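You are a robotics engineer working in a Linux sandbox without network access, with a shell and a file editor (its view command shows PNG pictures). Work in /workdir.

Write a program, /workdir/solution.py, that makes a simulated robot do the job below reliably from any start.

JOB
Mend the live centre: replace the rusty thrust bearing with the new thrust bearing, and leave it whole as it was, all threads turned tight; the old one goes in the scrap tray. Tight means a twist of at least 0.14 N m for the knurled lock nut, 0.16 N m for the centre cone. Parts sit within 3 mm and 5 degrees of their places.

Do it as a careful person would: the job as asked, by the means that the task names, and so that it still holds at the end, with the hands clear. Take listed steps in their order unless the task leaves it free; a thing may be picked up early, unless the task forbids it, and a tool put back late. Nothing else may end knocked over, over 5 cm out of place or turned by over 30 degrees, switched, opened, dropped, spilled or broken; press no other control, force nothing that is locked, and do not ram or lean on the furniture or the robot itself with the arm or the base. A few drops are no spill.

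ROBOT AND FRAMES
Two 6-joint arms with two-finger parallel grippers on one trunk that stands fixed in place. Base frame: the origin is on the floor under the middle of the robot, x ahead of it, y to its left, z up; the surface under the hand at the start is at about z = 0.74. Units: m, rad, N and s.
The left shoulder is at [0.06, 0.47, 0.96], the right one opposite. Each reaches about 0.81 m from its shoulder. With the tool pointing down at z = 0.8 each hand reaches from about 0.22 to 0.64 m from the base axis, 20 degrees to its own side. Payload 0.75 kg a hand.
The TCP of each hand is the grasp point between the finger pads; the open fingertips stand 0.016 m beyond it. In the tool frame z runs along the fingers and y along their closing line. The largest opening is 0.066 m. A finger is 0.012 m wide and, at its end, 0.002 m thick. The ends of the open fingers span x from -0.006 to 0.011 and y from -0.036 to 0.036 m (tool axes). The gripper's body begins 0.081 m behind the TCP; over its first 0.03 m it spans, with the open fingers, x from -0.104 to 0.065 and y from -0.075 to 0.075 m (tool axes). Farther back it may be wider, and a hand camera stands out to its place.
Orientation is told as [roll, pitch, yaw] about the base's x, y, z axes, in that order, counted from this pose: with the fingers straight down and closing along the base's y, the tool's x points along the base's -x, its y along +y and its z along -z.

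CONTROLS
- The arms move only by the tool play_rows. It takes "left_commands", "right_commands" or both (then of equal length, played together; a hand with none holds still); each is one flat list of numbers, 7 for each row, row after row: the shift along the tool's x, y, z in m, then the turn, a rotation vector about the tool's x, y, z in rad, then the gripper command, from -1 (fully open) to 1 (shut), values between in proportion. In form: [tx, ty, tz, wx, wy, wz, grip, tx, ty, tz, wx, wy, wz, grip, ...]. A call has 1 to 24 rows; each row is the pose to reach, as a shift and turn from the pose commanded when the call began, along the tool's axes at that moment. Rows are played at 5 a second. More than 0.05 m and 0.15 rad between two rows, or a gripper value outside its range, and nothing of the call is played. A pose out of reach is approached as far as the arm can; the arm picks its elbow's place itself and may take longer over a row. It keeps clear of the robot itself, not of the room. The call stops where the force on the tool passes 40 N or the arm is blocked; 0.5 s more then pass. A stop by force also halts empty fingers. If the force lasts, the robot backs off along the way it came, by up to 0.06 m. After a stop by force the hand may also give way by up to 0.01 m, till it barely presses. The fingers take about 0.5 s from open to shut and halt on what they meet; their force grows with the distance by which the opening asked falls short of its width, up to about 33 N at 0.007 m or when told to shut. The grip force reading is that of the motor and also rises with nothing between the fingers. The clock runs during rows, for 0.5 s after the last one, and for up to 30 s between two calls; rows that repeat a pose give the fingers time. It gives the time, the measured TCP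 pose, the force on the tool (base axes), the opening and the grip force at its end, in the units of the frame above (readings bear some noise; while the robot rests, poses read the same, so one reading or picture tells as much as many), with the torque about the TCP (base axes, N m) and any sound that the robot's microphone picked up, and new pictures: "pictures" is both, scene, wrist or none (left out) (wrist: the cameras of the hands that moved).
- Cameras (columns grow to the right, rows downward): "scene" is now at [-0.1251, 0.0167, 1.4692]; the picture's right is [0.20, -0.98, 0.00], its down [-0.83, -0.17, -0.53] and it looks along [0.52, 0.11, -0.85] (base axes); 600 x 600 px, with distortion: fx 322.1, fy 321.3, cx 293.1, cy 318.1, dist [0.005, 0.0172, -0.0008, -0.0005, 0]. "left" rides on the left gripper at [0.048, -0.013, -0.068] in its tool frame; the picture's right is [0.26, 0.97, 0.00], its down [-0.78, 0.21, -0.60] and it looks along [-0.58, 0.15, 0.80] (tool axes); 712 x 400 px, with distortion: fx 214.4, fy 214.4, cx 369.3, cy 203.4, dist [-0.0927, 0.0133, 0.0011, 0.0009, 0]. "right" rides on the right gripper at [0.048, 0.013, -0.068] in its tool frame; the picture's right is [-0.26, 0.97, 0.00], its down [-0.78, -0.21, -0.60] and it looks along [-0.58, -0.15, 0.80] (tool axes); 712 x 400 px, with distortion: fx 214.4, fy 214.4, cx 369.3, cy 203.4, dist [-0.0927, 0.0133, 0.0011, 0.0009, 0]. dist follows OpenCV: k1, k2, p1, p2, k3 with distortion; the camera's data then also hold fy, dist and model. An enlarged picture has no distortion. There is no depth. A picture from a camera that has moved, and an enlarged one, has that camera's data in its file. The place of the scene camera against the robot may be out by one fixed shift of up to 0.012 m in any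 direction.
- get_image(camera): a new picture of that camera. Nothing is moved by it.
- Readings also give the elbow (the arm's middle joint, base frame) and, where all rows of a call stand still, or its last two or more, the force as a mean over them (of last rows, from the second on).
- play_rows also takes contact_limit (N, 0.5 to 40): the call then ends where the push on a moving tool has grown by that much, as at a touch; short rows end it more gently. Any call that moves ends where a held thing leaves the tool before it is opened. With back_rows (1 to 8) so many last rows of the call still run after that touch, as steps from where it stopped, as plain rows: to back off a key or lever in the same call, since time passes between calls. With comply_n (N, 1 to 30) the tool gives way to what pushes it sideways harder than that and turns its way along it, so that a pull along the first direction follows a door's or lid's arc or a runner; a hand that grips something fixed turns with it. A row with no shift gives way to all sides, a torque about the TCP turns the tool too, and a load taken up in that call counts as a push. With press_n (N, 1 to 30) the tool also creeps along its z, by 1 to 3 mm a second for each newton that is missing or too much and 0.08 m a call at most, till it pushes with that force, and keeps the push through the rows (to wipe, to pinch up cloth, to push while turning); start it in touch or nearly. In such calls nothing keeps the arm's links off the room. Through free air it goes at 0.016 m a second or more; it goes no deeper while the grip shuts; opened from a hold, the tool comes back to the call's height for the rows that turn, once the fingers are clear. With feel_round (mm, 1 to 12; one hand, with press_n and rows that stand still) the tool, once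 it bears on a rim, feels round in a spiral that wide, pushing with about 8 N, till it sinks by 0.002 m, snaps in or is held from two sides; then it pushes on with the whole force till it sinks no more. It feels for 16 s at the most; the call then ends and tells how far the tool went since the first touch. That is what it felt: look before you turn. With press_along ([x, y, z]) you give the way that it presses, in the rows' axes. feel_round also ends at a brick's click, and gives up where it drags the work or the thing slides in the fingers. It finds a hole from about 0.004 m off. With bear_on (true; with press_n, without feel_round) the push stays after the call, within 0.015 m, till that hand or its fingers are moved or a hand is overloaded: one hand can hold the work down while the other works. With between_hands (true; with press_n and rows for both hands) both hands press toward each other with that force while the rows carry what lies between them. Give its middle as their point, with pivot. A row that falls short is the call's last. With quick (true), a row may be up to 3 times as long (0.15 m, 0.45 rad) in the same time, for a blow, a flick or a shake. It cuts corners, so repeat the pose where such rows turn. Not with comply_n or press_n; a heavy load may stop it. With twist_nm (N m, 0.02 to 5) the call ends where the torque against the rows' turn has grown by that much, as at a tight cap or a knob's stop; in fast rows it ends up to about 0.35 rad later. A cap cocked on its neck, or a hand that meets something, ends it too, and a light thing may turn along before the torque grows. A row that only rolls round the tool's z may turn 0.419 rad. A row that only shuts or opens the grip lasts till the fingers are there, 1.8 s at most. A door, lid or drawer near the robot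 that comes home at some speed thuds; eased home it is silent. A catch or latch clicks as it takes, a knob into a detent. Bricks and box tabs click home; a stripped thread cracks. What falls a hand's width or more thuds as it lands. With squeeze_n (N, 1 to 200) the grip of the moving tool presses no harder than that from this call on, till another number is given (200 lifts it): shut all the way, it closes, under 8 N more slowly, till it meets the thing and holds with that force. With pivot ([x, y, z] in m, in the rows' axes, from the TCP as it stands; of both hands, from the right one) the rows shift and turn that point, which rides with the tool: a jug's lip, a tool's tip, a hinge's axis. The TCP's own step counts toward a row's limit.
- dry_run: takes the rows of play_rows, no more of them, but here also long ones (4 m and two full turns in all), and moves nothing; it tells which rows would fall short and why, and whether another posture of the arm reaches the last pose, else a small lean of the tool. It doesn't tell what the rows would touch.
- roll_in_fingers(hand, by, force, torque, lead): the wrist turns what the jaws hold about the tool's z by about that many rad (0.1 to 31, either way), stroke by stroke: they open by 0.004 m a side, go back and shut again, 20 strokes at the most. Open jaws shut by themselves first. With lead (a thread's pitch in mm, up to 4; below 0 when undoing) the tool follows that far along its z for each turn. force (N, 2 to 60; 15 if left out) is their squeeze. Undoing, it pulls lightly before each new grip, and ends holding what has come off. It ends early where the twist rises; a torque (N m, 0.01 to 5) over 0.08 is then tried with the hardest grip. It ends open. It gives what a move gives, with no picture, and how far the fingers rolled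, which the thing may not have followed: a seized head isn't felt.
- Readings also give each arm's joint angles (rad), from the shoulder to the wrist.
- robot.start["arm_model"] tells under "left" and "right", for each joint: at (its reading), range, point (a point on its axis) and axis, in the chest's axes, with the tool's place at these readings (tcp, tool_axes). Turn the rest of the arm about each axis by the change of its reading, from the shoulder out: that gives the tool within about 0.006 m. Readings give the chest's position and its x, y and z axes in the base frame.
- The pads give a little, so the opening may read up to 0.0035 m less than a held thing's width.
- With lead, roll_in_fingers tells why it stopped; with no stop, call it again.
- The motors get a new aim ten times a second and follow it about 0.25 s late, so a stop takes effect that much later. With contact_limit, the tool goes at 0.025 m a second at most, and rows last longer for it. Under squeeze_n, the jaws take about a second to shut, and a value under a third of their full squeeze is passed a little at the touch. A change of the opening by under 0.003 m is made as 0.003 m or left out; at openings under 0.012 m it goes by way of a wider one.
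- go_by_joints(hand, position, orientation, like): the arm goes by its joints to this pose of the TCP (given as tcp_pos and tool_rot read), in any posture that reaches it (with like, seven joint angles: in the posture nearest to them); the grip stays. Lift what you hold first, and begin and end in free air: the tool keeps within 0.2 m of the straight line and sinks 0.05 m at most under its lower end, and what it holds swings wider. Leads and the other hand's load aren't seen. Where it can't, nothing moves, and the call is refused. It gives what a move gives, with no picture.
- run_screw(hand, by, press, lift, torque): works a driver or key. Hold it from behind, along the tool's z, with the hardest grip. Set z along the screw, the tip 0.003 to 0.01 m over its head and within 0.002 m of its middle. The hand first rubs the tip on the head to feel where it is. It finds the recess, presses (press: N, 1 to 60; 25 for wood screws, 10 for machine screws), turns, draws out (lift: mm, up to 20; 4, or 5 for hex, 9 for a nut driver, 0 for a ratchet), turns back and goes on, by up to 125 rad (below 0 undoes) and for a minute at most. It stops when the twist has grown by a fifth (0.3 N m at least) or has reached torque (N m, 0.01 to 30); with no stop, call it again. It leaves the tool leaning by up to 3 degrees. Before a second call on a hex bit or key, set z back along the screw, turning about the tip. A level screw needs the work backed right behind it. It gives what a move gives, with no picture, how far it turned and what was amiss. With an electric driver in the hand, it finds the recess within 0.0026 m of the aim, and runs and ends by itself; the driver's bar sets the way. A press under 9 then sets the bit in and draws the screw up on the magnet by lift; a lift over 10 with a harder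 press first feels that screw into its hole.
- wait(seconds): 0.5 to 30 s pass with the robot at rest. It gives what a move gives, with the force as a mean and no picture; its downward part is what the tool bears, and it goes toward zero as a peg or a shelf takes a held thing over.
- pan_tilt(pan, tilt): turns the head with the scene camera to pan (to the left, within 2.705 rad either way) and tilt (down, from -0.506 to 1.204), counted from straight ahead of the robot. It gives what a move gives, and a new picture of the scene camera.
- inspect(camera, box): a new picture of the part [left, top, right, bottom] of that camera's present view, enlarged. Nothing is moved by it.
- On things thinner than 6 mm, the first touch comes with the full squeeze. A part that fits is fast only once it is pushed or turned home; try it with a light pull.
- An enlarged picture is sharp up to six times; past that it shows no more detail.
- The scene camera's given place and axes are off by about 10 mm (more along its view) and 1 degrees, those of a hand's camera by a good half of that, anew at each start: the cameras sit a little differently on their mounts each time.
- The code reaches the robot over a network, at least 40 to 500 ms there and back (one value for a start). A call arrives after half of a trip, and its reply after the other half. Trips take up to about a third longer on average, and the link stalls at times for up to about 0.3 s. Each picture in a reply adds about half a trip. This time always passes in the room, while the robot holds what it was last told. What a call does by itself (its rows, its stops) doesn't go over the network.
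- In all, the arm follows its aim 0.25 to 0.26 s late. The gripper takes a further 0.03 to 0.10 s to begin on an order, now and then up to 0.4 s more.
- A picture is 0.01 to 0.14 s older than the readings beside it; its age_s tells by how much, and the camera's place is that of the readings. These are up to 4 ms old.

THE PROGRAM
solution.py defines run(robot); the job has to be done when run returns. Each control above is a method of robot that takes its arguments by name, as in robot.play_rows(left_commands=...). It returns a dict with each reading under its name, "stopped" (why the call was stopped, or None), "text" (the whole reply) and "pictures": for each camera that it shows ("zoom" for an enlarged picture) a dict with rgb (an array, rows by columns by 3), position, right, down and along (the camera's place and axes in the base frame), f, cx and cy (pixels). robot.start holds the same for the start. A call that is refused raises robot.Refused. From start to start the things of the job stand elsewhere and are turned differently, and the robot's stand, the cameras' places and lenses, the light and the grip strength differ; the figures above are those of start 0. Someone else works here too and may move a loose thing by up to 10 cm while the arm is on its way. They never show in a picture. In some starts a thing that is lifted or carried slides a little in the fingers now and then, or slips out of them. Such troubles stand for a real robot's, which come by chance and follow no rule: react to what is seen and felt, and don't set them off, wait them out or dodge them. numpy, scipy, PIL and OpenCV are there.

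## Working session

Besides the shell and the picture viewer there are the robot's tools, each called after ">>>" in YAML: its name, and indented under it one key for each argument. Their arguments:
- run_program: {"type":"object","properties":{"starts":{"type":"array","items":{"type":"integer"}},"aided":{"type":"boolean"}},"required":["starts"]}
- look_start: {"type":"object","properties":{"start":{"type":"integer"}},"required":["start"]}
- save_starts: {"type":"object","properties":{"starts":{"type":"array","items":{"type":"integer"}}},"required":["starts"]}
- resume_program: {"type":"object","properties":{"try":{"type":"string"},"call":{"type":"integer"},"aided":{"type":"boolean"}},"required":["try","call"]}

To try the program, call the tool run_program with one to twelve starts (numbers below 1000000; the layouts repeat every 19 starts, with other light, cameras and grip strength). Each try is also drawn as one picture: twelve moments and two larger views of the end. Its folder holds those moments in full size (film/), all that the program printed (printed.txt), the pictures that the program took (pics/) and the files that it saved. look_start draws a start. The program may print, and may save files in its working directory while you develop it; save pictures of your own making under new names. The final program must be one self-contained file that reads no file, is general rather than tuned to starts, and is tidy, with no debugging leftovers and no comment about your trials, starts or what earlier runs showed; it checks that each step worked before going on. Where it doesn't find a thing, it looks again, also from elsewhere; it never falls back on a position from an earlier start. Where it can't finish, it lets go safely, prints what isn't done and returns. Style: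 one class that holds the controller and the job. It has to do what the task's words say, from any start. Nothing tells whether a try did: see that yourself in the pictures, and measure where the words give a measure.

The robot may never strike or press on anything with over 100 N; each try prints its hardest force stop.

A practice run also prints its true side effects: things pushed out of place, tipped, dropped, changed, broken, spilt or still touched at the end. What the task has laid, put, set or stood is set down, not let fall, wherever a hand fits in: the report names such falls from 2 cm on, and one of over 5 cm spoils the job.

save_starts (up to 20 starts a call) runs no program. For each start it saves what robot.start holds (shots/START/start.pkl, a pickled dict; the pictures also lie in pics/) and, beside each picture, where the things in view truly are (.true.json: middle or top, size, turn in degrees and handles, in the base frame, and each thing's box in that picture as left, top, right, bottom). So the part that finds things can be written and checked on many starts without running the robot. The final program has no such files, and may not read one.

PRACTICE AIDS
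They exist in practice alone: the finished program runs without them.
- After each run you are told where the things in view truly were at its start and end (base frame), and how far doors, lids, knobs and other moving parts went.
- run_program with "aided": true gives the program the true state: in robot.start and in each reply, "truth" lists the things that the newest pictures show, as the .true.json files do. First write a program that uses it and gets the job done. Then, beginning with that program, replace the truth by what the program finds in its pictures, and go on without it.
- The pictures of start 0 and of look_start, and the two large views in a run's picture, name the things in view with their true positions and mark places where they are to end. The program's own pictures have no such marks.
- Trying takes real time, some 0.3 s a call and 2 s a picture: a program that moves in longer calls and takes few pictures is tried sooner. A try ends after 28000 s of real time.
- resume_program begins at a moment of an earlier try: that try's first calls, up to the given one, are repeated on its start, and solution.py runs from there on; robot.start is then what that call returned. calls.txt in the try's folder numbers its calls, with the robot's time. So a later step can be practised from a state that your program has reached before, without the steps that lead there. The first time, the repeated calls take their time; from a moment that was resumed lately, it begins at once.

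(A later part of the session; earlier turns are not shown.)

```bash
cd /workdir; sed -n 330,790p dev/core.py
```

```text
    expected = apply(plate, SCREWS)
    best = (0, 0, [], [])
    for head, screw in itertools.product(heads, expected):
        if apart(head, screw) < slack:
            gaps = apart(expected[:, None] + head - screw, heads)
            which = np.nonzero(gaps.min(1) < tolerance)[0]
            if (len(which), -apart(head, screw)) > best[:2]:
                best = (len(which), -apart(head, screw), which, gaps.argmin(1)[which])
    return SCREWS[best[2]], heads[best[3]]


class LiveCentreRepair:
    """Steers the robot through the job. A step that fails raises RuntimeError."""

    def __init__(self, robot):
        self.robot = robot
        self.state = robot.start
        self.model = robot.start['arm_model']
        self.lenses, self.white = {}, {}
        for camera, picture in robot.start['pictures'].items():
            self.lenses[camera] = dict(picture, size=picture['rgb'].shape[1::-1], rgb=None)
            colours = log_colours(picture['rgb'][picture['rgb'].mean(2) > np.median(picture['rgb'])])
            self.white[camera] = np.median(colours - colours[:, 1:2], axis=0)
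        self.reading = {hand: self.read_pose(hand) for hand in SHOULDERS}
        self.nominal_mount = {hand: inverse(self.reading[hand]) @ camera_pose(self.lenses[hand]) for hand in SHOULDERS}
        self.mount_error, self.joint_error, self.play, self.side = (
            {hand: np.zeros(6) for hand in SHOULDERS} for _ in range(4))
        self.grip = dict.fromkeys(SHOULDERS, -1.0)
        self.calibrated = set()
        self.scene_error = np.zeros(6)
        self.plate = self.leaflet = None
        self.trays = {}
        self.bare_spots = []
        self.places = {}
        self.held = None

    # ------------------------------------------------------------------ the arms' model

    def call(self, control, **arguments):
        try:
            reply = getattr(self.robot, control)(**arguments)
        except self.robot.Refused as refusal:
            raise RuntimeError(f'{control} was refused: {refusal}')
        if 'left_tcp_pos' in reply:
            self.state = reply
            self.reading = {hand: self.read_pose(hand) for hand in SHOULDERS}
        return reply

    def read_pose(self, hand):
        axes = Rotation.from_euler('xyz', self.state[hand + '_tool_rot']).as_matrix() @ FINGERS_DOWN
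        return frame(self.state[hand + '_tcp_pos'], axes)

    def jacobian(self, hand):
        model, angles = self.model[hand], self.state[hand + '_joint angles']
        chain = frame(self.state['chest position'], np.array(self.state['chest axes']).T)
        columns = []
        for joint in JOINTS:
            axis, point = np.array(model['axis'][joint]), np.array(model['point'][joint])
            direction = chain[:3, :3] @ axis
            columns.append(np.r_[np.cross(direction, self.reading[hand][:3, 3] - apply(chain, point)), direction])
            rotation = turn(axis * (angles[joint] - model['at'][joint]))
            chain = chain @ frame(point - rotation @ point, rotation)
        return np.array(columns).T

    def tool(self, hand):
        """Best estimate of where the tool truly is."""
        return nudge(self.reading[hand], self.jacobian(hand) @ (self.joint_error[hand] + self.play[hand]))

    def mount(self, hand, error=None):
        return nudge(self.nominal_mount[hand], self.mount_error[hand] if error is None else error)

    def opening(self, hand):
        return self.state[hand + '_gripper_width']

    def wrist_angle(self, hand):
        return self.state[hand + '_joint angles'][-1]

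    # ------------------------------------------------------------------ cameras

    def look(self, camera, points, margin=8):
        """An enlarged picture that holds the given points."""
        lens = self.lenses[camera]
        if camera == 'scene':
            pose = nudge(camera_pose(lens), self.scene_error)
        else:
            pose = self.tool(camera) @ self.mount(camera)
        local = apply(inverse(pose), points)
        flat = np.clip(local[:, :2] / np.maximum(local[:, 2:], 1e-3), -2, 2)
        radius = np.minimum((flat ** 2).sum(1, keepdims=True), 4)
        k1, k2 = lens.get('dist', (0, 0))[:2]
        pixels = flat * (1 + k1 * radius + k2 * radius ** 2) * lens['f'] + [lens['cx'], lens['cy']]
        size = np.array(lens['size'])
        half = np.minimum(np.maximum(np.ptp(pixels, axis=0) / 2 + margin, size / 12), size / 2)
        middle = np.clip((pixels.min(0) + pixels.max(0)) / 2, half, size - half)
        box = [int(round(value)) for value in (*(middle - half), *(middle + half))]
        picture = self.call('inspect', camera=camera, box=box)['pictures']['zoom']
        view = SimpleNamespace(camera=camera, rgb=picture['rgb'], f=picture['f'], fields={},
                               centre=np.array([picture['cx'], picture['cy']]))
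        if camera == 'scene':
            view.reading = camera_pose(picture)
            view.pose = nudge(view.reading, self.scene_error)
        else:
            view.reading = self.reading[camera] = camera_pose(picture) @ inverse(self.nominal_mount[camera])
            view.jacobian = self.jacobian(camera)
            view.pose = self.tool(camera) @ self.mount(camera)
        return view

    def tint(self, view, weights):
        """How strongly each pixel shows a colour, with the camera's own cast taken out."""
        colours = cv2.GaussianBlur(log_colours(view.rgb), (0, 0), 1.0) - self.white[view.camera]
        return colours @ np.float32(weights)

    def blobs(self, view, weights):
        """The pixels of each patch of a colour, largest first."""
        labels, _ = ndimage.label(ndimage.binary_opening(self.tint(view, weights) > 1))
        sizes = np.bincount(labels.ravel())[1:]
        return [np.argwhere(labels == index + 1)[:, ::-1] for index in np.argsort(-sizes)[:8] if sizes[index] > 150]

    @staticmethod
    def on_level(view, pixel, height):
        ray = view.pose[:3, :3] @ np.r_[(pixel - view.centre) / view.f, 1]
        return view.pose[:3, 3] + ray * (height - view.pose[2, 3]) / ray[2]

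    # ------------------------------------------------------------------ finding the things on the bench

    def find_plate(self, overview):
        """Find the base plate by its colour and the pattern of its screws."""
        for blob in self.blobs(overview, PLATE_TINT):
            guess = self.on_level(overview, blob.mean(0), TABLE + SCREWS[0, 2])
            if not all(low < value < high for value, (low, high) in zip(guess, WORK_AREA)):
                continue
            view = self.look(overview.camera, guess + box_corners([0.2, 0.2, 0]), margin=0)
            heads = screw_heads(view, guess, 0.11)
            for yaw in sorted(np.arange(-1.56, 1.6, 0.06), key=abs):
                screws, found = pair_screws(heads, on_table(*guess[:2], yaw), 0.04, 0.006)
                if len(screws) >= 3:
                    fit = least_squares(lambda x: (apply(on_table(*x), screws) - found).ravel(), [*guess[:2], yaw])
                    self.plate = on_table(*fit.x)
                    return True
        return False

    def find_tray(self, view, tray):
        """Fit the tray's outline to the patch of its colour."""
        angles = np.arange(24) * np.pi / 12
        directions = np.array([np.cos(angles), np.sin(angles)])
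        rounded = box_corners(np.subtract(tray.size, [0.007, 0.007, 0.005])) + UP * 0.005
        for blob in self.blobs(view, tray.tint)[:2]:
            extent = (blob @ directions).max(0)

            def misfit(x):
                return (project(view, apply(on_table(*x), rounded)) @ directions).max(0) - extent

            guess = self.on_level(view, blob.mean(0), TABLE)
            fit = min((least_squares(misfit, [*guess[:2], yaw], loss='soft_l1', x_scale=[0.01, 0.01, 0.1])
                       for yaw in np.arange(6) * np.pi / 6), key=lambda result: result.cost)
            error = np.abs(fit.fun).mean() * np.linalg.norm(guess - view.pose[:3, 3]) / view.f
            self.dbg('tray', tray.name, fit.x, round(error, 4))
            if error < 0.004:
                self.trays[tray] = on_table(*fit.x)
                return True
        return False

    def find_leaflet(self, view):
        """Find the leaflet that stands behind the spindle, so as to keep clear of it."""
        def fit(pose, span, finest):
            return fit_outline(view, lambda eye: polygon(LEAFLET, 0.025), 0.2, pose, span, 0.006, finest)

        x, y = self.plate[:2, 3]
        poses = [fit(on_table(x + 0.22, y, yaw), [0.14, 0.2, 0, 0, 0, 0], 1) for yaw in np.arange(-0.5, 0.51, 0.04)]
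        pose, score = fit(max(poses, key=lambda found: found[1])[0], [0.01, 0.01, 0, 0, 0, 0.04], 0.003)
        self.dbg('leaflet', pose[:2, 3], turn_vector(pose[:3, :3])[2].round(2), round(score, 2))
        if score > 0.25:
            self.leaflet = pose

    def find_bare_spots(self, view):
        """Note where the table's top is seen with nothing on it."""
        spots = grid(np.arange(0.26, 0.56, 0.02), np.arange(-0.14, 0.3, 0.02), [TABLE])
        patch = grid(*[np.linspace(-0.033, 0.033, 9)] * 2, [0])
        grey = cv2.GaussianBlur(log_colours(view.rgb).mean(2), (0, 0), 1.5)
        shades = np.nan_to_num(sample(grey, project(view, spots[:, None] + patch)))
        table = np.percentile(shades[np.abs(spots[:, 0] - self.plate[0, 3]) < 0.06], 65)
        self.bare_spots = spots[(np.ptp(shades, axis=1) < 0.16) & (np.abs(shades.mean(1) - table) < 0.22)]

    def lookouts(self):
        """Views of the whole bench, one after another: from the head, and then from the hands."""
        area = np.r_[grid(*WORK_AREA, [TABLE]), [[0.85, 0.15, 1.02]]]
        for hand in SHOULDERS:
            self.park(hand)
        if self.calibrated:
            self.calibrate_scene()
        yield self.look('scene', area, margin=0)
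        for hand, x, y, yaw in LOOKOUTS:
            self.make_ready(hand)
            self.set_opening(hand, 0)
            self.travel(hand, upright([x, y, 1.0], yaw))
            yield self.look(hand, area, margin=0)

    def survey(self):
        """Look where the trays, the leaflet and the loose parts now are."""
        wanted = [PARTS_TRAY, SCRAP_TRAY]
        for view in self.lookouts():
            if view.camera == 'scene':
                self.find_leaflet(view)
                self.find_bare_spots(view)
                for part in [part for part in self.places if not self.on_spindle(part)]:
                    if not self.see('scene', part, self.resting(self.places[part]), [0.008, 0.008, 0]):
                        del self.places[part]
            wanted = [tray for tray in wanted if not self.find_tray(view, tray)]
            if not wanted:
                return
        if wanted[-1] not in self.trays:
            raise RuntimeError(f'the {wanted[-1].name} was not found')

    def look_at_part(self, camera, part, place, span):
        """Where, within span of place, the picture best shows the part, and how well."""
        size = np.array([2 * part.radius + 0.008] * 2 + [part.height - part.point]) + 2 * np.array(span)
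        view = self.look(camera, place - UP * span[2] + box_corners(size))
        pose, score = fit_part(view, part, frame(place), [*span, 0, 0, 0])
        face = column(pose[:3, 3], (part.radius + part.bore) / 2, TABLE + 0.001)
        face[:, 2] = pose[2, 3] + part.height - part.point / 2
        warmth = np.median(np.nan_to_num(sample(self.tint(view, (1, 0, -1)), project(view, face))))
        self.dbg('see', camera, part.name, pose[:3, 3], 'score %.2f warm %.2f' % (score, warmth), part=part, at=pose)
        return pose[:3, 3], score * (part.warmth[0] < warmth < part.warmth[1])

    def see(self, camera, part, place, span):
        """Note the part's place if it is seen near the given one."""
        found, score = self.look_at_part(camera, part, place, span)
        if score > GOOD_FIT:
            self.places[part] = found
        return score > GOOD_FIT

    def see_on_spindle(self, part, low, high):
        self.locate('left')
        return self.see('left', part, self.on_axis((low + high) / 2), [0, 0, (high - low) / 2])

    def search(self, view, part):
        """Look over a view for a part that lies on the bench, and then closely at the likeliest places."""
        taken = [self.plate[:3, 3]] + list(self.places.values())
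        candidates = []
        for tile in grid(*[np.arange(low, high, 0.06) for low, high in WORK_AREA], [TABLE]):
            pose, score = fit_part(view, part, frame(self.resting(tile)), [0.031, 0.031, 0, 0, 0, 0], finest=1)
            hidden = self.leaflet is not None and (np.abs(apply(inverse(self.leaflet), pose[:3, 3]) - [1, 0, 0]) < [1, 0.25, 1]).all()
            if score > 0.1 and not hidden and apart(taken, pose[:3, 3]).min() > 0.022:
                candidates.append((score, pose[:3, 3]))
        for _, place in sorted(candidates, key=lambda candidate: -candidate[0])[:5]:
            if self.see(view.camera, part, self.resting(place), [0.006, 0.006, 0]):
                return True
        return False

    def where(self, part):
        """The place of a part, which is searched for if it isn't known."""
        if part not in self.places and not any(self.search(view, part) for view in self.lookouts()):
            raise RuntimeError(f'the {part.name} was not found')
        return self.places[part]

    def on_axis(self, height):
        return np.r_[self.plate[:2, 3], height]

    def on_spindle(self, part):
        return part in self.places and apart(self.places[part], self.plate[:3, 3]) < 0.01

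    def resting(self, place):
        """The point under place on which a part would rest."""
        floors = [(self.plate, size, TABLE + size[2]) for size in (PLATE_SIZE, BLOCK_SIZE)]
        floors += [(pose, tray.size, TRAY_FLOOR) for tray, pose in self.trays.items()]
        heights = [height for pose, size, height in floors if within(pose, size, place)]
        return np.r_[place[:2], max(heights, default=TABLE)]

    # ------------------------------------------------------------------ calibration

    def calibrate_mount(self, hand):
        """Find how the hand's camera sits on its mount, from the outline of the fingers."""
        shots = []
        for width in (0.02, FULL_OPENING):
            self.set_opening(hand, width)
            view = self.look(hand, apply(self.tool(hand), finger_outline(0.06)[0]), margin=32)
            shots.append((view, view.rgb.astype(np.float32).mean(2), *finger_outline(self.opening(hand))))
        shifts = grid(*[np.linspace(-0.018, 0.018, 25)] * 3)
        contrast = 0
        for view, grey, points, tangents in shots:
            _, across = normals(view, points, tangents, self.nominal_mount[hand])
            pixels = project(view, points - shifts[:, None], self.nominal_mount[hand])
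            soft = cv2.GaussianBlur(np.log(grey + 20), (0, 0), 3)
            contrast += np.nan_to_num(sample(soft, pixels + 5 * across) - sample(soft, pixels - 5 * across)).mean(1)
        error = np.r_[shifts[contrast.argmax()], 0, 0, 0]

        def misfit(error):
            return np.concatenate([((project(view, points, self.mount(hand, error)) - found) * across).sum(1)
                                   for view, points, found, across in edges])

        for reach in (10, 5, 3):
            edges = []
            for view, grey, points, tangents in shots:
                pixels, across = normals(view, points, tangents, self.mount(hand, error))
                ticks = np.arange(-reach, reach + 0.1, 0.25)
                profile = sample(grey, pixels[:, None] + ticks[:, None] * across[:, None])
                slope = np.nan_to_num(ndimage.gaussian_filter1d(profile, 3, axis=1, order=1, mode='nearest'))
                seen = slope.max(1) > 1.5
                edges.append((view, points[seen], (pixels + ticks[slope.argmax(1), None] * across)[seen], across[seen]))
            error = least_squares(lambda x: np.r_[misfit(x) / 0.7, x / MOUNT_SPREAD], error,
                                  loss='soft_l1', x_scale=MOUNT_SPREAD).x
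        self.mount_error[hand] = error
        self.dbg('mount', hand, error[:3] * 1e3, np.degrees(error[3:]), (np.abs(misfit(error)) < 1).sum())
        return (np.abs(misfit(error)) < 1).sum() > 60

    def look_at_plate(self, camera, slack):
        """A view of the base plate, with a note of which screws it shows, and where."""
        view = self.look(camera, apply(self.plate, SCREWS + np.sign(SCREWS) * [slack + 0.006, slack + 0.006, 0]), 2)
        heads = screw_heads(view, self.on_axis(TABLE + SCREWS[0, 2]), 0.075 + slack)
        view.screws, found = pair_screws(heads, self.plate, slack, 0.002 + slack / 6)
        view.pixels = project(view, found)
        return view

    @staticmethod
    def screw_misfit(view, plate, camera):
        return (project(view, apply(plate, view.screws), camera) - view.pixels).ravel() / 0.2

    def calibrate_joints(self, hand, views):
        """Fit the joints' offsets, and the mount once more, to views of the screws. The left arm places the plate."""
        spread = np.r_[[0.0004] * 3, [0.004] * 3, [0.02] * 6, [0.02 if hand == 'left' else 1e-5] * 3,
                       np.tile(PLAY_SPREAD, len(views))]
        lever = FINGERTIP * UP - self.mount(hand)[:3, 3]

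        def unpack(x):
            x = x * spread
            mount_error = self.mount_error[hand] + np.r_[x[:3] - np.cross(x[3:6], lever), x[3:6]]
            return mount_error, x[6:12], nudge(self.plate, np.r_[x[12:14], 0, 0, 0, x[14]]), x[15:].reshape(-1, 6)

        def misfit(x):
            mount_error, joints, plate, plays = unpack(x)
            mount = self.mount(hand, mount_error)
            return np.concatenate([self.screw_misfit(view, plate, nudge(view.reading, view.jacobian @ (joints + play)) @ mount)
                                   for view, play in zip(views, plays)] + [x])

        fit = least_squares(misfit, np.zeros(len(spread)), loss='soft_l1', f_scale=2, max_nfev=60)
        self.dbg('joints', hand, np.degrees(unpack(fit.x)[0][3:]).round(1), np.degrees(unpack(fit.x)[1]).round(1), unpack(fit.x)[2][:2, 3], 'cost %.0f' % fit.cost, [len(v.screws) for v in views])
        if fit.cost > 25 * len(views):
            return False
        self.mount_error[hand], self.joint_error[hand], self.plate, plays = unpack(fit.x)
        self.play[hand] = plays[-1]
        return True

    def calibrate(self, hand):
        """Calibrate a hand's camera and the arm's joints from viewpoints near the plate."""
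        distance = apart(self.plate[:3, 3], SHOULDERS[hand])
        outward = self.yaw_at(hand, self.plate[:3, 3])
        for attempt in range(3):
            stand = frame(SHOULDERS[hand] * [1, 1, 0], turn(UP * outward))
            stand = stand @ frame([min(distance - 0.035, 0.5) - 0.02 * attempt, 0, 0])
            views, mounted = [], False
            for x, y, z, twist, lean in VIEWPOINTS:
                self.travel(hand, upright(apply(stand, [x, y, z]), outward + twist * (1 if distance < 0.6 else 0.45), lean))
                mounted = mounted or self.calibrate_mount(hand)
                views.append(self.look_at_plate(hand, 0.045))
            views = [view for view in views if len(view.screws) >= 3]
            if mounted and len(views) >= 3 and self.calibrate_joints(hand, views):
                self.calibrated.add(hand)
                return
        raise RuntimeError(f'the {hand} arm could not be calibrated')

    def calibrate_scene(self):
        """Bring the scene camera into line with the left arm, by the plate's screws."""
        view = self.look_at_plate('scene', 0.045)
        if len(view.screws) >= 3:
            spread = np.repeat([0.01, 0.015], 3)
            fit = least_squares(lambda x: np.r_[self.screw_misfit(view, self.plate, nudge(view.reading, x * spread)), x],
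                                np.zeros(6))
            self.scene_error = fit.x * spread

    def locate(self, hand):
        """Take up the joints' present play from a view of the plate."""
        view = self.look_at_plate(hand, 0.012)
        if len(view.screws):
            spread = np.r_[PLAY_SPREAD[0], 0.004, 0.004, 1.5 * PLAY_SPREAD[3:]]

            def misfit(x):
                tool = nudge(view.reading, view.jacobian @ (self.joint_error[hand] + x * spread))
                return np.r_[self.screw_misfit(view, self.plate, tool @ self.mount(hand)), x]

            fit = least_squares(misfit, self.play[hand] / spread, loss='soft_l1', f_scale=2)
            self.play[hand] = fit.x * spread
        self.dbg('  locate', len(view.screws), np.degrees(self.play[hand]).round(2), round(fit.cost, 1) if len(view.screws) else '')

    # ------------------------------------------------------------------ motion

    def play_rows(self, hand, steps, **options):
        """Play twists along the tool's axes; tells whether a touch or twist that was asked for ended them."""
        commands = [float(value) for step in steps for value in (*step, self.grip[hand])]
        stopped = self.call('play_rows', **{hand + '_commands': commands}, **options)['stopped'] or ''
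        if stopped and 'line' not in stopped:
            self.side[hand] = np.zeros(6)
        if self.held and self.held.hand == hand and self.opening(hand) < self.held.part.radius:
            part, self.places[self.held.part], self.held = self.held.part, self.held_place(), None
            raise RuntimeError(f'the {part.name} slipped out of the fingers')
        if stopped and 'asked' not in stopped:
            raise RuntimeError(stopped)
        return bool(stopped)

    def play_twists(self, hand, twists, **options):
        """Play twists along the base's axes."""
        axes = self.tool(hand)[:3, :3]
        return self.play_rows(hand, [np.r_[twist[:3] @ axes, twist[3:] @ axes] for twist in twists], **options)

    def take_slack(self, hand, twist):
        """The extra command that takes each joint across its band of friction ahead of this twist."""
        jacobian = self.jacobian(hand)
        joints = np.linalg.solve(jacobian.T @ jacobian + 1e-5 * np.eye(6), jacobian.T @ twist)
        change = (np.sign(joints) - self.side[hand]) * np.minimum(np.abs(joints) / 0.003, 1)
        self.side[hand] = self.side[hand] + change
        return jacobian @ (SLACK * change)

    def shift(self, hand, twist, step=0.025, **options):
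        """Move smoothly by a twist; tells whether a touch ended the move."""
        count = int(np.ceil(max(np.linalg.norm(twist[:3]) / step, np.linalg.norm(twist[3:]) / 0.08, 1))) + 1
        calls = -(-count // 23)
        share = np.linspace(0, 1, -(-count // calls) + 1)
        share = share * share * (3 - 2 * share)
        for _ in range(calls):
            slack = self.take_slack(hand, twist)
            if options and np.linalg.norm(slack[:3]) > 0.002:
                self.play_twists(hand, [0.8 * slack])
                slack *= 0.2
            if self.play_twists(hand, slack + np.outer(share, twist / calls), **options):
                return True
            self.take_slack(hand, twist)
        return False

    def offset(self, hand, goal):
        tool = self.tool(hand)
        return np.r_[goal[:3, 3] - tool[:3, 3], turn_vector(goal[:3, :3] @ tool[:3, :3].T)]

    def move(self, hand, goal, **options):
        return self.shift(hand, self.offset(hand, self.within_reach(hand, goal)), **options)

    def hop(self, hand, twist):
        """Correct the pose by way of a small rise, so that each joint's friction always ends on the same side."""
        if np.linalg.norm(twist[:3]) > 0.025 or np.linalg.norm(twist[3:]) > 0.12:
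            self.shift(hand, twist)
            return
        if np.linalg.norm(twist[:3]) < 0.0015:
            twist = 0.7 * twist
        rise = self.jacobian(hand) @ HOP
        top = twist + rise + self.take_slack(hand, twist + rise)
        end = top - rise + self.take_slack(hand, -rise)
        self.play_twists(hand, [0.5 * top, top, top] + [end + rise * share ** 2 for share in np.linspace(1, 0, 8)])

    def spin(self, hand, angle, rise=0.0, pace=0.4, **options):
        """Turn the tool about its own axis; positive is clockwise seen from above."""
        shares = np.linspace(0, 1, int(abs(angle) / pace) + 2)[1:]
        return self.play_rows(hand, np.outer(shares, [0, 0, -rise, 0, 0, angle]), **options)

    def set_opening(self, hand, width, squeeze=200):
        """Move the fingers, with each joint's command in the middle of its band of friction, so that the arm stays."""
        relief = self.jacobian(hand) @ (-SLACK * self.side[hand])
        self.side[hand] = np.zeros(6)
        if relief.any():
            self.play_twists(hand, [relief])
        self.grip[hand] = float(np.clip(1 - 2 * width / FULL_OPENING, -1, 1))
        self.play_rows(hand, np.zeros((2, 6)), squeeze_n=squeeze)

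    @staticmethod
```

```bash
cd /workdir; sed -n 790,1263p dev/core.py
```

```text
    @staticmethod
    def yaw_at(hand, place, twist=0.0):
        """The tool's yaw over a place with the wrist turned by twist from its middle."""
        return bearing(SHOULDERS[hand], place) + twist

    def within_reach(self, hand, goal):
        """The pose, leant outward about the fingertips or the held part as far as the arm's length asks."""
        pivot = apply(goal, self.held.pose[:3, 3] if self.held and self.held.hand == hand else FINGERTIP * UP)
        lean = turn(turn(UP * self.yaw_at(hand, pivot)) @ [0, -0.01, 0])
        for _ in range(40):
            if stretch(hand, goal) < REACH:
                break
            goal = frame(pivot - lean @ pivot, lean) @ goal
        return goal

    def travel_height(self):
        """The height of the TCP at which the hand, and what it holds, clears all on the bench."""
        tops = [place[2] + part.height for part, place in self.places.items()] or [CONE.seat + CONE.height]
        return max(SPINDLE_TOP, *tops) + 0.016 + (self.held.pose[2, 3] if self.held else FINGERTIP)

    def rise(self, hand):
        for _ in range(3):
            missing = self.travel_height() - self.tool(hand)[2, 3]
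            if missing > 0.005:
                self.move(hand, raised(self.tool(hand), missing), step=0.015)

    def travel(self, hand, goal):
        """Go up, across and down to a pose."""
        self.rise(hand)
        over = raised(goal, max(self.travel_height() - goal[2, 3], 0))
        twist = (bearing((0, 0), -goal[:3, 0]) - self.yaw_at(hand, goal[:3, 3]) + np.pi) % (2 * np.pi) - np.pi
        if abs(twist - self.wrist_angle(hand)) > 1.2:
            self.spin(hand, self.wrist_angle(hand) - twist)
        self.move(hand, over)
        if over[2, 3] > goal[2, 3]:
            twist = self.offset(hand, self.within_reach(hand, over))
            if np.linalg.norm(twist[:2]) > 0.008:
                self.shift(hand, twist)
            self.move(hand, goal, step=0.015)

    def park(self, hand):
        if np.linalg.norm(self.tool(hand)[:3, 3] - PARKED[hand]) > 0.04:
            self.travel(hand, upright(PARKED[hand], self.yaw_at(hand, PARKED[hand])))

    def make_ready(self, hand):
        """Take the other arm out of the way, and calibrate this one when it is first used."""
        self.park('right' if hand == 'left' else 'left')
        if self.plate is not None and hand not in self.calibrated:
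            self.calibrate(hand)

    def align(self, goal, tolerance=0.0006):
        """Bring the left tool to a pose near the spindle, judged by the plate's screws."""
        goal = self.within_reach('left', goal)
        for attempt in range(7):
            self.locate('left')
            twist = self.offset('left', goal)
            self.dbg('  align', (twist[:3] * 1e3).round(1), np.degrees(twist[3:]).round(1))
            error = max(np.linalg.norm(twist[:2]), abs(twist[2]) - 0.0005, np.linalg.norm(twist[3:5]) / 25)
            if error < tolerance + 0.00015 * attempt:
                return
            self.hop('left', twist)
        raise RuntimeError('the hand could not be brought into line with the spindle')

    # ------------------------------------------------------------------ planning

    def obstacles(self, without):
        """Points on all that stands on the bench, but for one part."""
        points = [apply(self.plate, box_walls(size)) for size in (PLATE_SIZE, BLOCK_SIZE)]
        points += [column(self.plate[:3, 3], 0.02, NEW.seat), column(self.plate[:3, 3], 0.007, SPINDLE_TOP)]
        points += [apply(pose, box_walls(tray.size)) for tray, pose in self.trays.items()]
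        points += [column(place, part.radius, place[2] + part.height)
                   for part, place in self.places.items() if part != without]
        if self.leaflet is not None:
            shares = grid(np.linspace(0, 1, 36), np.linspace(0, 1, 26))
            points.append(apply(self.leaflet, LEAFLET[0] + shares @ (LEAFLET[[1, 3]] - LEAFLET[0])))
        return np.concatenate(points)

    def plan(self, hand, part, spots, leans, margin=0.018):
        """The best way for a hand to be at a part on one of the spots (pairs of cost and place), or None."""
        obstacles = self.obstacles(part)
        ways = [(cost + abs(lean) + 0.05 * abs(twist) + 0.3 * abs(lean * np.sin(twist)), place, twist, lean)
                for cost, place in spots for twist in np.linspace(-2.6, 2.6, 41) for lean in leans]
        best = None
        for cost, place, twist, lean in sorted(ways, key=lambda way: way[0]):
            if best and cost > best.cost:
                break
            yaw = self.yaw_at(hand, place, twist)
            tool = grasp_pose(part, place, yaw, lean)
            if not 0.27 < stretch(hand, tool) < REACH or lean * np.cos(twist) < -0.21:
                continue
            gap = clearance(tool, 2 * part.radius + margin, obstacles[apart(obstacles, place) < 0.22])
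            cost += 30 * max(0.022 - gap, 0)
            if gap > 0.002 and not (best and best.cost < cost):
                best = SimpleNamespace(hand=hand, part=part, place=place, yaw=yaw, lean=lean, cost=cost, gap=gap)
        return best

    def free_spots(self, part, places, room):
        """Those of the places that have room round them."""
        obstacles = self.obstacles(part)
        return [place for place in places if apart(obstacles, place).min() > part.radius + room]

    def tray_spots(self, tray, part):
        if tray not in self.trays:
            return []
        reach = np.array(tray.size[:2]) / 2 - 0.038
        places = apply(self.trays[tray], grid(*[np.linspace(-half, half, 3) for half in reach], [TRAY_FLOOR - TABLE]))
        return self.free_spots(part, places, 0.014)

    def plan_resting(self):
        """Where to put the held part by: on the parts tray, the tall cone well away, or else on the bare table."""
        hand, part, lean = self.held.hand, self.held.part, self.held.lean
        others = [place for other, place in self.places.items() if not self.on_spindle(other)] + [self.on_axis(0)]
        spots = [((-1 if part is CONE else 0.5) * apart(place, self.plate[:3, 3])
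                  + 10 * max(0.075 - apart(others, place).min(), 0), place) for place in self.tray_spots(PARTS_TRAY, part)]
        spots += [(1.0, place) for place in self.free_spots(part, self.bare_spots, 0.03)]
        return self.plan(hand, part, spots, [lean])

    def plan_handover(self, taker):
        """Where to put the held part for a hand to take it up again upright."""
        part = self.held.part
        obstacles = self.obstacles(part)
        spots = [(8 * max(apart(place, SHOULDERS[taker]) - 0.53, 0) + 8 * max(0.08 - apart(obstacles, place).min(), 0), place)
                 for place in self.free_spots(part, self.bare_spots, 0.02)]
        return self.plan(self.held.hand, part, spots, [self.held.lean])

    # ------------------------------------------------------------------ handling parts

    def held_place(self):
        return apply(self.tool(self.held.hand), self.held.pose[:3, 3])

    def carry_pose(self, place, yaw):
        """The tool's pose that holds the part upright at a place."""
        return frame(place, turn(UP * yaw)) @ inverse(self.held.pose)

    def grasp(self, hand, part, lean, squeeze=200):
        """Shut the fingers; tells whether they then hold something as wide as the part."""
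        self.set_opening(hand, 0, squeeze)
        self.dbg('  grasp', part.name, self.opening(hand), part=part)
        if not -0.004 < self.opening(hand) - 2 * part.radius < 0.0015:
            self.set_opening(hand, 2 * part.radius + 0.018)
            return False
        origin = apply(inverse(self.tool(hand)), self.places.pop(part)) * [1, 0, 1]
        self.held = SimpleNamespace(hand=hand, part=part, lean=lean, pose=frame(origin, upright(UP, 0, lean)[:3, :3].T))
        return True

    def release(self, margin=0.018):
        hand, part = self.held.hand, self.held.part
        self.places[part], self.held = self.held_place(), None
        self.set_opening(hand, 2 * part.radius + margin)

    def measure_hold(self):
        """Look how the part now sits in the fingers; gives how far it has moved there."""
        hand, part, before = self.held.hand, self.held.part, self.held.pose
        size = [2 * part.radius + 0.016] * 2 + [part.height - part.point + 0.008]
        view = self.look(hand, apply(self.tool(hand) @ before, box_corners(size) - UP * 0.004))
        view.pose = self.mount(hand)
        pose, score = fit_part(view, part, before, [0.006, 0.0005, 0.008, 0, 0, 0])
        tipped, better = fit_part(view, part, pose, [0.003, 0, 0.003, 0, 0.25, 0])
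        self.dbg('  hold', part.name, (pose[:3, 3] * 1e3).round(1), round(score, 2), (tipped[:3, 3] * 1e3).round(1), round(better, 2), 'tip %.1f' % np.degrees(turn_vector(tipped[:3, :3] @ before[:3, :3].T)[1]), part=part, at=self.tool(hand) @ pose)
        if better > score + 0.04:
            pose, score = tipped, better
        if score > 0.8 * GOOD_FIT:
            self.held.pose = pose
        return np.linalg.norm(self.held.pose[:2, 3] - before[:2, 3])

    def pick(self, way):
        """Take a part up from the bench, steering by the hand's camera."""
        if not way:
            raise RuntimeError('there is no way to reach the part')
        hand, part = way.hand, way.part
        self.dbg('pick', way.hand, part.name, way.place, 'yaw %.2f lean %.1f gap %.3f cost %.2f' % (way.yaw, way.lean, way.gap, way.cost))

        def pose_over(height):
            return grasp_pose(part, self.places[part] + UP * height, way.yaw, way.lean)

        def sight(span):
            if not self.see(hand, part, self.places[part], span) or apart(self.places[part], way.place) > 0.018:
                raise RuntimeError(f'the {part.name} is not where it was')

        self.make_ready(hand)
        self.set_opening(hand, 2 * part.radius + 0.018)
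        above = max(0.035, part.height - part.hold + 0.03)
        self.places[part] = way.place
        self.travel(hand, pose_over(above))
        sight([0.02, 0.02, 0.006])
        self.hop(hand, self.offset(hand, self.within_reach(hand, pose_over(above))))
        self.move(hand, pose_over(0.004), step=0.008)
        for attempt in range(6):
            sight([0.006, 0.006, 0.004])
            twist = self.offset(hand, pose_over(0))
            self.dbg('  pick', (twist[:3] * 1e3).round(1), np.degrees(twist[3:]).round(1))
            if np.abs(twist[:3]).max() < 0.001 + 0.0003 * attempt:
                break
            self.hop(hand, twist)
        if not self.grasp(hand, part, way.lean):
            raise RuntimeError(f'the fingers missed the {part.name}')
        self.move(hand, raised(self.tool(hand), 0.02 + 0.002 * part.weight), step=0.006)
        self.measure_hold()

    def check_tray(self, hand, tray, place):
        """Make sure, by its colour, that the tray is still there all round the place."""
        view = self.look(hand, apply(self.trays[tray], box_corners(tray.size)), margin=20)
        pixels = np.argwhere(ndimage.binary_opening(self.tint(view, tray.tint) > 1, iterations=2))[:, ::-1]
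        rim = project(view, column(place, 0.022, TRAY_FLOOR))
        if len(pixels) < 100 or any(cv2.pointPolygonTest(cv2.convexHull(pixels.astype(np.float32)), tuple(point), False) < 0
                                    for point in rim):
            raise RuntimeError(f'the {tray.name} is not where it was')

    def put_down(self, way):
        """Lower the held part till it touches, let it go and see that it lies there."""
        if not way:
            raise RuntimeError('there is no free place within reach')
        hand, part = way.hand, way.part
        self.dbg('put', way.hand, part.name, way.place, 'yaw %.2f lean %.1f gap %.3f cost %.2f' % (way.yaw, way.lean, way.gap, way.cost))
        goal = self.carry_pose(way.place, way.yaw)
        if way.lean != self.held.lean:
            goal = grasp_pose(part, way.place + UP * part.radius * abs(np.sin(way.lean - self.held.lean)), way.yaw, way.lean)
        self.travel(hand, raised(goal, 0.045))
        for tray, pose in self.trays.items():
            if within(pose, tray.size, way.place):
                self.check_tray(hand, tray, way.place)
        self.hop(hand, self.offset(hand, self.within_reach(hand, raised(goal, 0.035))))
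        for push in (4, 5, 7):
            touched = self.move(hand, raised(goal, -0.014), step=0.004, contact_limit=push)
            height = -self.offset(hand, goal)[2]
            self.dbg('  down', touched, round(height, 4), part=part)
            if height < 0.007:
                break
        else:
            raise RuntimeError(f'the {part.name} met something on its way down')
        self.release(0.01)
        self.move(hand, raised(self.tool(hand), 0.025), step=0.008)
        if not self.see(hand, part, self.resting(self.places[part]), [0.02, 0.02, 0.004]):
            del self.places[part]

    def take(self, hand, part):
        """Get a part into a hand, held nearly upright; what lies out of easy reach is first brought nearer."""
        if self.held and self.held.hand == hand:
            return
        for _ in range(3):
            if not self.held:
                spots = [(0, self.resting(self.where(part)))]
                way = self.plan(hand, part, spots, SMALL_LEANS)
                if way and way.gap > 0.005:
                    self.pick(way)
                    return
                ways = [way for arm in SHOULDERS if (way := self.plan(arm, part, spots, LEANS))]
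                self.pick(min(ways, key=lambda way: way.cost + 0.15 * (way.hand != hand), default=None))
            self.put_down(self.plan_handover(hand))
        raise RuntimeError(f'the {part.name} could not be brought within reach')

    # ------------------------------------------------------------------ work at the spindle

    def spindle_pose(self, part, twist, height=None):
        """The left tool's pose for gripping a part on the spindle; a threaded one is gripped on the tool's axis."""
        place = self.on_axis(self.places[part][2] if height is None else height)
        return grasp_pose(part, place, self.yaw_at('left', place, twist), 0, 0.0005 if part.thread else 0.003)

    def reach_down(self, part, twist):
        """Lower the open fingers round a part on the spindle."""
        self.make_ready('left')
        goal = self.spindle_pose(part, twist)
        over = raised(goal, self.travel_height() - goal[2, 3])
        self.travel('left', over)
        self.set_opening('left', 2 * part.radius + 0.02)
        self.align(over, 0.002)
        self.move('left', raised(goal, 0.002), step=0.01)

    def grasp_on_spindle(self, part, twist, squeeze=200):
        for extra in (0, 0.0015, 0.003):
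            self.align(raised(self.spindle_pose(part, twist), extra), 0.001)
            if self.grasp('left', part, 0, squeeze):
                return
        raise RuntimeError(f'the fingers missed the {part.name} on the spindle')

    def unscrew(self, part):
        """Turn a part off its thread, stroke by stroke; it ends in the fingers."""
        height = self.places[part][2]
        gain = PITCH * WRIST_TURN / np.pi
        self.reach_down(part, -WRIST_TURN)
        for _ in range(int(part.thread / gain) + 6):
            self.grasp_on_spindle(part, -WRIST_TURN)
            self.spin('left', self.wrist_angle('left') - WRIST_TURN, rise=gain, pace=0.35)
            height += gain
            if height > part.seat + part.thread:
                start = self.tool('left')
                self.move('left', raised(start, 0.018 + 0.002 * part.weight), step=0.004, contact_limit=4 + part.weight)
                self.dbg('  pull', round(self.tool('left')[2, 3] - start[2, 3], 4), part=part)
                if self.tool('left')[2, 3] > start[2, 3] + 0.006:
                    return
            self.release()
            self.places[part] = self.on_axis(min(height, part.seat + part.thread))
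            self.spin('left', self.wrist_angle('left') + WRIST_TURN)
        raise RuntimeError(f'the {part.name} does not come loose')

    def lift_off(self, part):
        """Take the topmost part off the spindle; it ends in the left hand."""
        if part.thread:
            self.unscrew(part)
        else:
            self.reach_down(part, 0)
            self.grasp_on_spindle(part, 0)
        for pull in (8, 10, 12, 14):
            missing = SPINDLE_TOP + 0.012 - self.held_place()[2]
            if missing < 0.006:
                self.measure_hold()
                return
            self.move('left', raised(self.tool('left'), missing), step=0.006, contact_limit=pull + part.weight)
        raise RuntimeError(f'the {part.name} sticks on the spindle')

    def slip_on(self, part):
        """Lower the held part over the spindle, down to its seat or to the start of its thread."""
        rest = part.seat + part.thread
        yaw = self.yaw_at('left', self.plate[:3, 3])
        self.travel('left', self.carry_pose(self.on_axis(SPINDLE_TOP + 0.014), yaw))
        for _ in range(4):
            self.measure_hold()
            self.align(self.carry_pose(self.on_axis(SPINDLE_TOP + 0.006), yaw))
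            if self.measure_hold() > 0.001:
                continue
            for push in (5, 6, 8, 10, 12):
                self.move('left', self.carry_pose(self.on_axis(rest - 0.006), yaw), step=0.004, contact_limit=push)
                self.locate('left')
                self.measure_hold()
                height = self.held_place()[2]
                self.dbg('  pushed', push, round(height, 4), part=part)
                if height < rest + 0.002:
                    self.release()
                    self.places[part] = self.on_axis(rest)
                    return
                if height > SPINDLE_TOP - 0.003:
                    break
            self.rise('left')
        raise RuntimeError(f'the {part.name} does not go onto the spindle')

    def twist_on_tool(self):
        """The torque against a clockwise turn of the left tool."""
        return -np.dot(self.state['left_ft_torque'], self.reading['left'][:3, 2])

    def tighten(self, idle):
        """Turn on in small steps with the hardest grip; tells whether the twist rose far enough over its idle value."""
        self.set_opening('left', 0)
        twists = []
        for _ in range(22):
            self.play_rows('left', [[0, 0, 0, 0, 0, 0.012]] * 2)
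            twists.append(self.twist_on_tool() - idle)
            if len(twists) >= 3 and np.mean(twists[-3:]) > TIGHT:
                break
        self.dbg('  tighten', round(idle, 2), np.round(twists, 2))
        return np.mean(twists[-3:]) > TIGHT or np.mean(twists[-8:]) > BARELY_TIGHT

    def screw_down(self, part):
        """Run a part down its thread, stroke by stroke, and tighten it."""
        gain = PITCH * WRIST_TURN / np.pi
        idle = [0.03]
        for _ in range(int(part.thread / gain) + 7):
            self.spin('left', self.wrist_angle('left') - WRIST_TURN)
            height = self.places[part][2]
            self.grasp_on_spindle(part, WRIST_TURN, squeeze=0.33 / part.radius)
            self.shift('left', np.r_[-0.002 * UP, 0, 0, 0])
            stopped = self.spin('left', self.wrist_angle('left') + WRIST_TURN - 0.1, -gain, pace=0.35, twist_nm=0.1)
            self.dbg('  stroke', stopped, round(self.twist_on_tool(), 2), self.wrist_angle('left'), part=part)
            tight = False
            if stopped:
                self.locate('left')
                found, score = self.look_at_part('left', part, self.on_axis(part.seat + part.thread / 2), [0, 0, part.thread])
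                tight = (found[2] if score > GOOD_FIT else height) < part.seat + 0.0025 and self.tighten(np.median(idle))
            else:
                idle.append(self.twist_on_tool())
                height -= gain
            self.release()
            self.places[part] = self.on_axis(max(height, part.seat))
            if tight:
                return
        raise RuntimeError(f'the {part.name} does not come tight')

    # ------------------------------------------------------------------ the job

    def prepare(self):
        """Find the live centre and all round it."""
        self.lenses['scene'].update(self.call('pan_tilt', pan=0.2, tilt=0.92)['pictures']['scene'], rgb=None)
        if not any(self.find_plate(view) for view in self.lookouts()):
            raise RuntimeError('the live centre was not found')
        self.make_ready('left')
        self.places = {part: self.on_axis(part.seat) for part in (RUSTY, SPACER, BALL, NUT, CONE)}
        self.survey()
        self.where(NEW)

    def take_off(self, part):
        if self.on_spindle(part):
            self.lift_off(part)
            self.put_down(self.plan_resting())

    def scrap(self, part):
        if self.on_spindle(part):
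            self.lift_off(part)
        for _ in range(3):
            if not self.held and within(self.trays[SCRAP_TRAY], SCRAP_TRAY.size, self.where(part)):
                return
            centre = self.trays[SCRAP_TRAY][:3, 3]
            spots = [(8 * apart(place, centre), place) for place in self.tray_spots(SCRAP_TRAY, part)]
            ways = [way for hand in SHOULDERS if (way := self.plan(hand, part, spots, LEANS[:-1], margin=0.01))]
            way = min(ways, key=lambda way: way.cost + 0.5 * (way.hand == 'right'), default=None)
            if way:
                self.take(way.hand, part)
            self.put_down(way)
        raise RuntimeError(f'the {part.name} is not in the scrap tray')

    def fit(self, part):
        if not self.on_spindle(part):
            self.take('left', part)
            self.slip_on(part)
        elif self.places[part][2] > part.seat + part.thread + 0.002:
            self.reach_down(part, 0)
            self.grasp_on_spindle(part, 0)
            self.slip_on(part)
        elif part.thread:
            self.reach_down(part, WRIST_TURN)
        if part.thread:
            self.screw_down(part)
        if not self.see_on_spindle(part, part.seat - 0.004, part.seat + 0.012) or self.places[part][2] > part.seat + 0.002:
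            raise RuntimeError(f'the {part.name} is not seen on its seat')
        self.places[part] = self.on_axis(part.seat)

    def let_go(self):
        """Leave what is held in a safe place: on the spindle if it is on it, or else on the bench."""
        if self.held and apart(self.held_place(), self.plate[:3, 3]) < 0.01 and self.held_place()[2] < SPINDLE_TOP - 0.004:
            self.release()
        if self.held:
            self.survey()
            self.put_down(self.plan_resting())

    def recover(self, part):
        """After a failed step: free the hands, and look where the part and all else now are."""
        self.let_go()
        if part in self.places and apart(self.places[part], self.plate[:3, 3]) < 0.025:
            self.make_ready('left')
            self.set_opening('left', FULL_OPENING)
            self.travel('left', upright(self.on_axis(self.travel_height()), self.yaw_at('left', self.plate[:3, 3])))
            if not self.see_on_spindle(part, part.seat - 0.002, SPINDLE_TOP):
                del self.places[part]
        self.survey()

    def persist(self, step, part):
        for attempt in range(5):
            try:
                self.dbg('STEP', step.__name__, part.name, attempt)
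                if attempt:
                    self.recover(part)
                return step(part)
            except RuntimeError as trouble:
                print(f'Trouble: {trouble}.')
        raise RuntimeError('the step failed five times')

    def mend(self):
        steps = [(self.take_off, part) for part in (CONE, NUT, BALL, SPACER)] + [(self.scrap, RUSTY)]
        steps += [(self.fit, part) for part in (NEW, SPACER, BALL, NUT, CONE)]
        try:
            self.prepare()
            while steps:
                self.persist(*steps[0])
                steps.pop(0)
        except RuntimeError as trouble:
            print(f'Stopped: {trouble}. Not done:', ', '.join(f'{step.__name__} {part.name}' for step, part in steps))
        try:
            self.let_go()
            for hand in SHOULDERS:
                self.park(hand)
        except RuntimeError as trouble:
            print(f'The hands could not be cleared: {trouble}.')


def run(robot):
    LiveCentreRepair(robot).mend()
```

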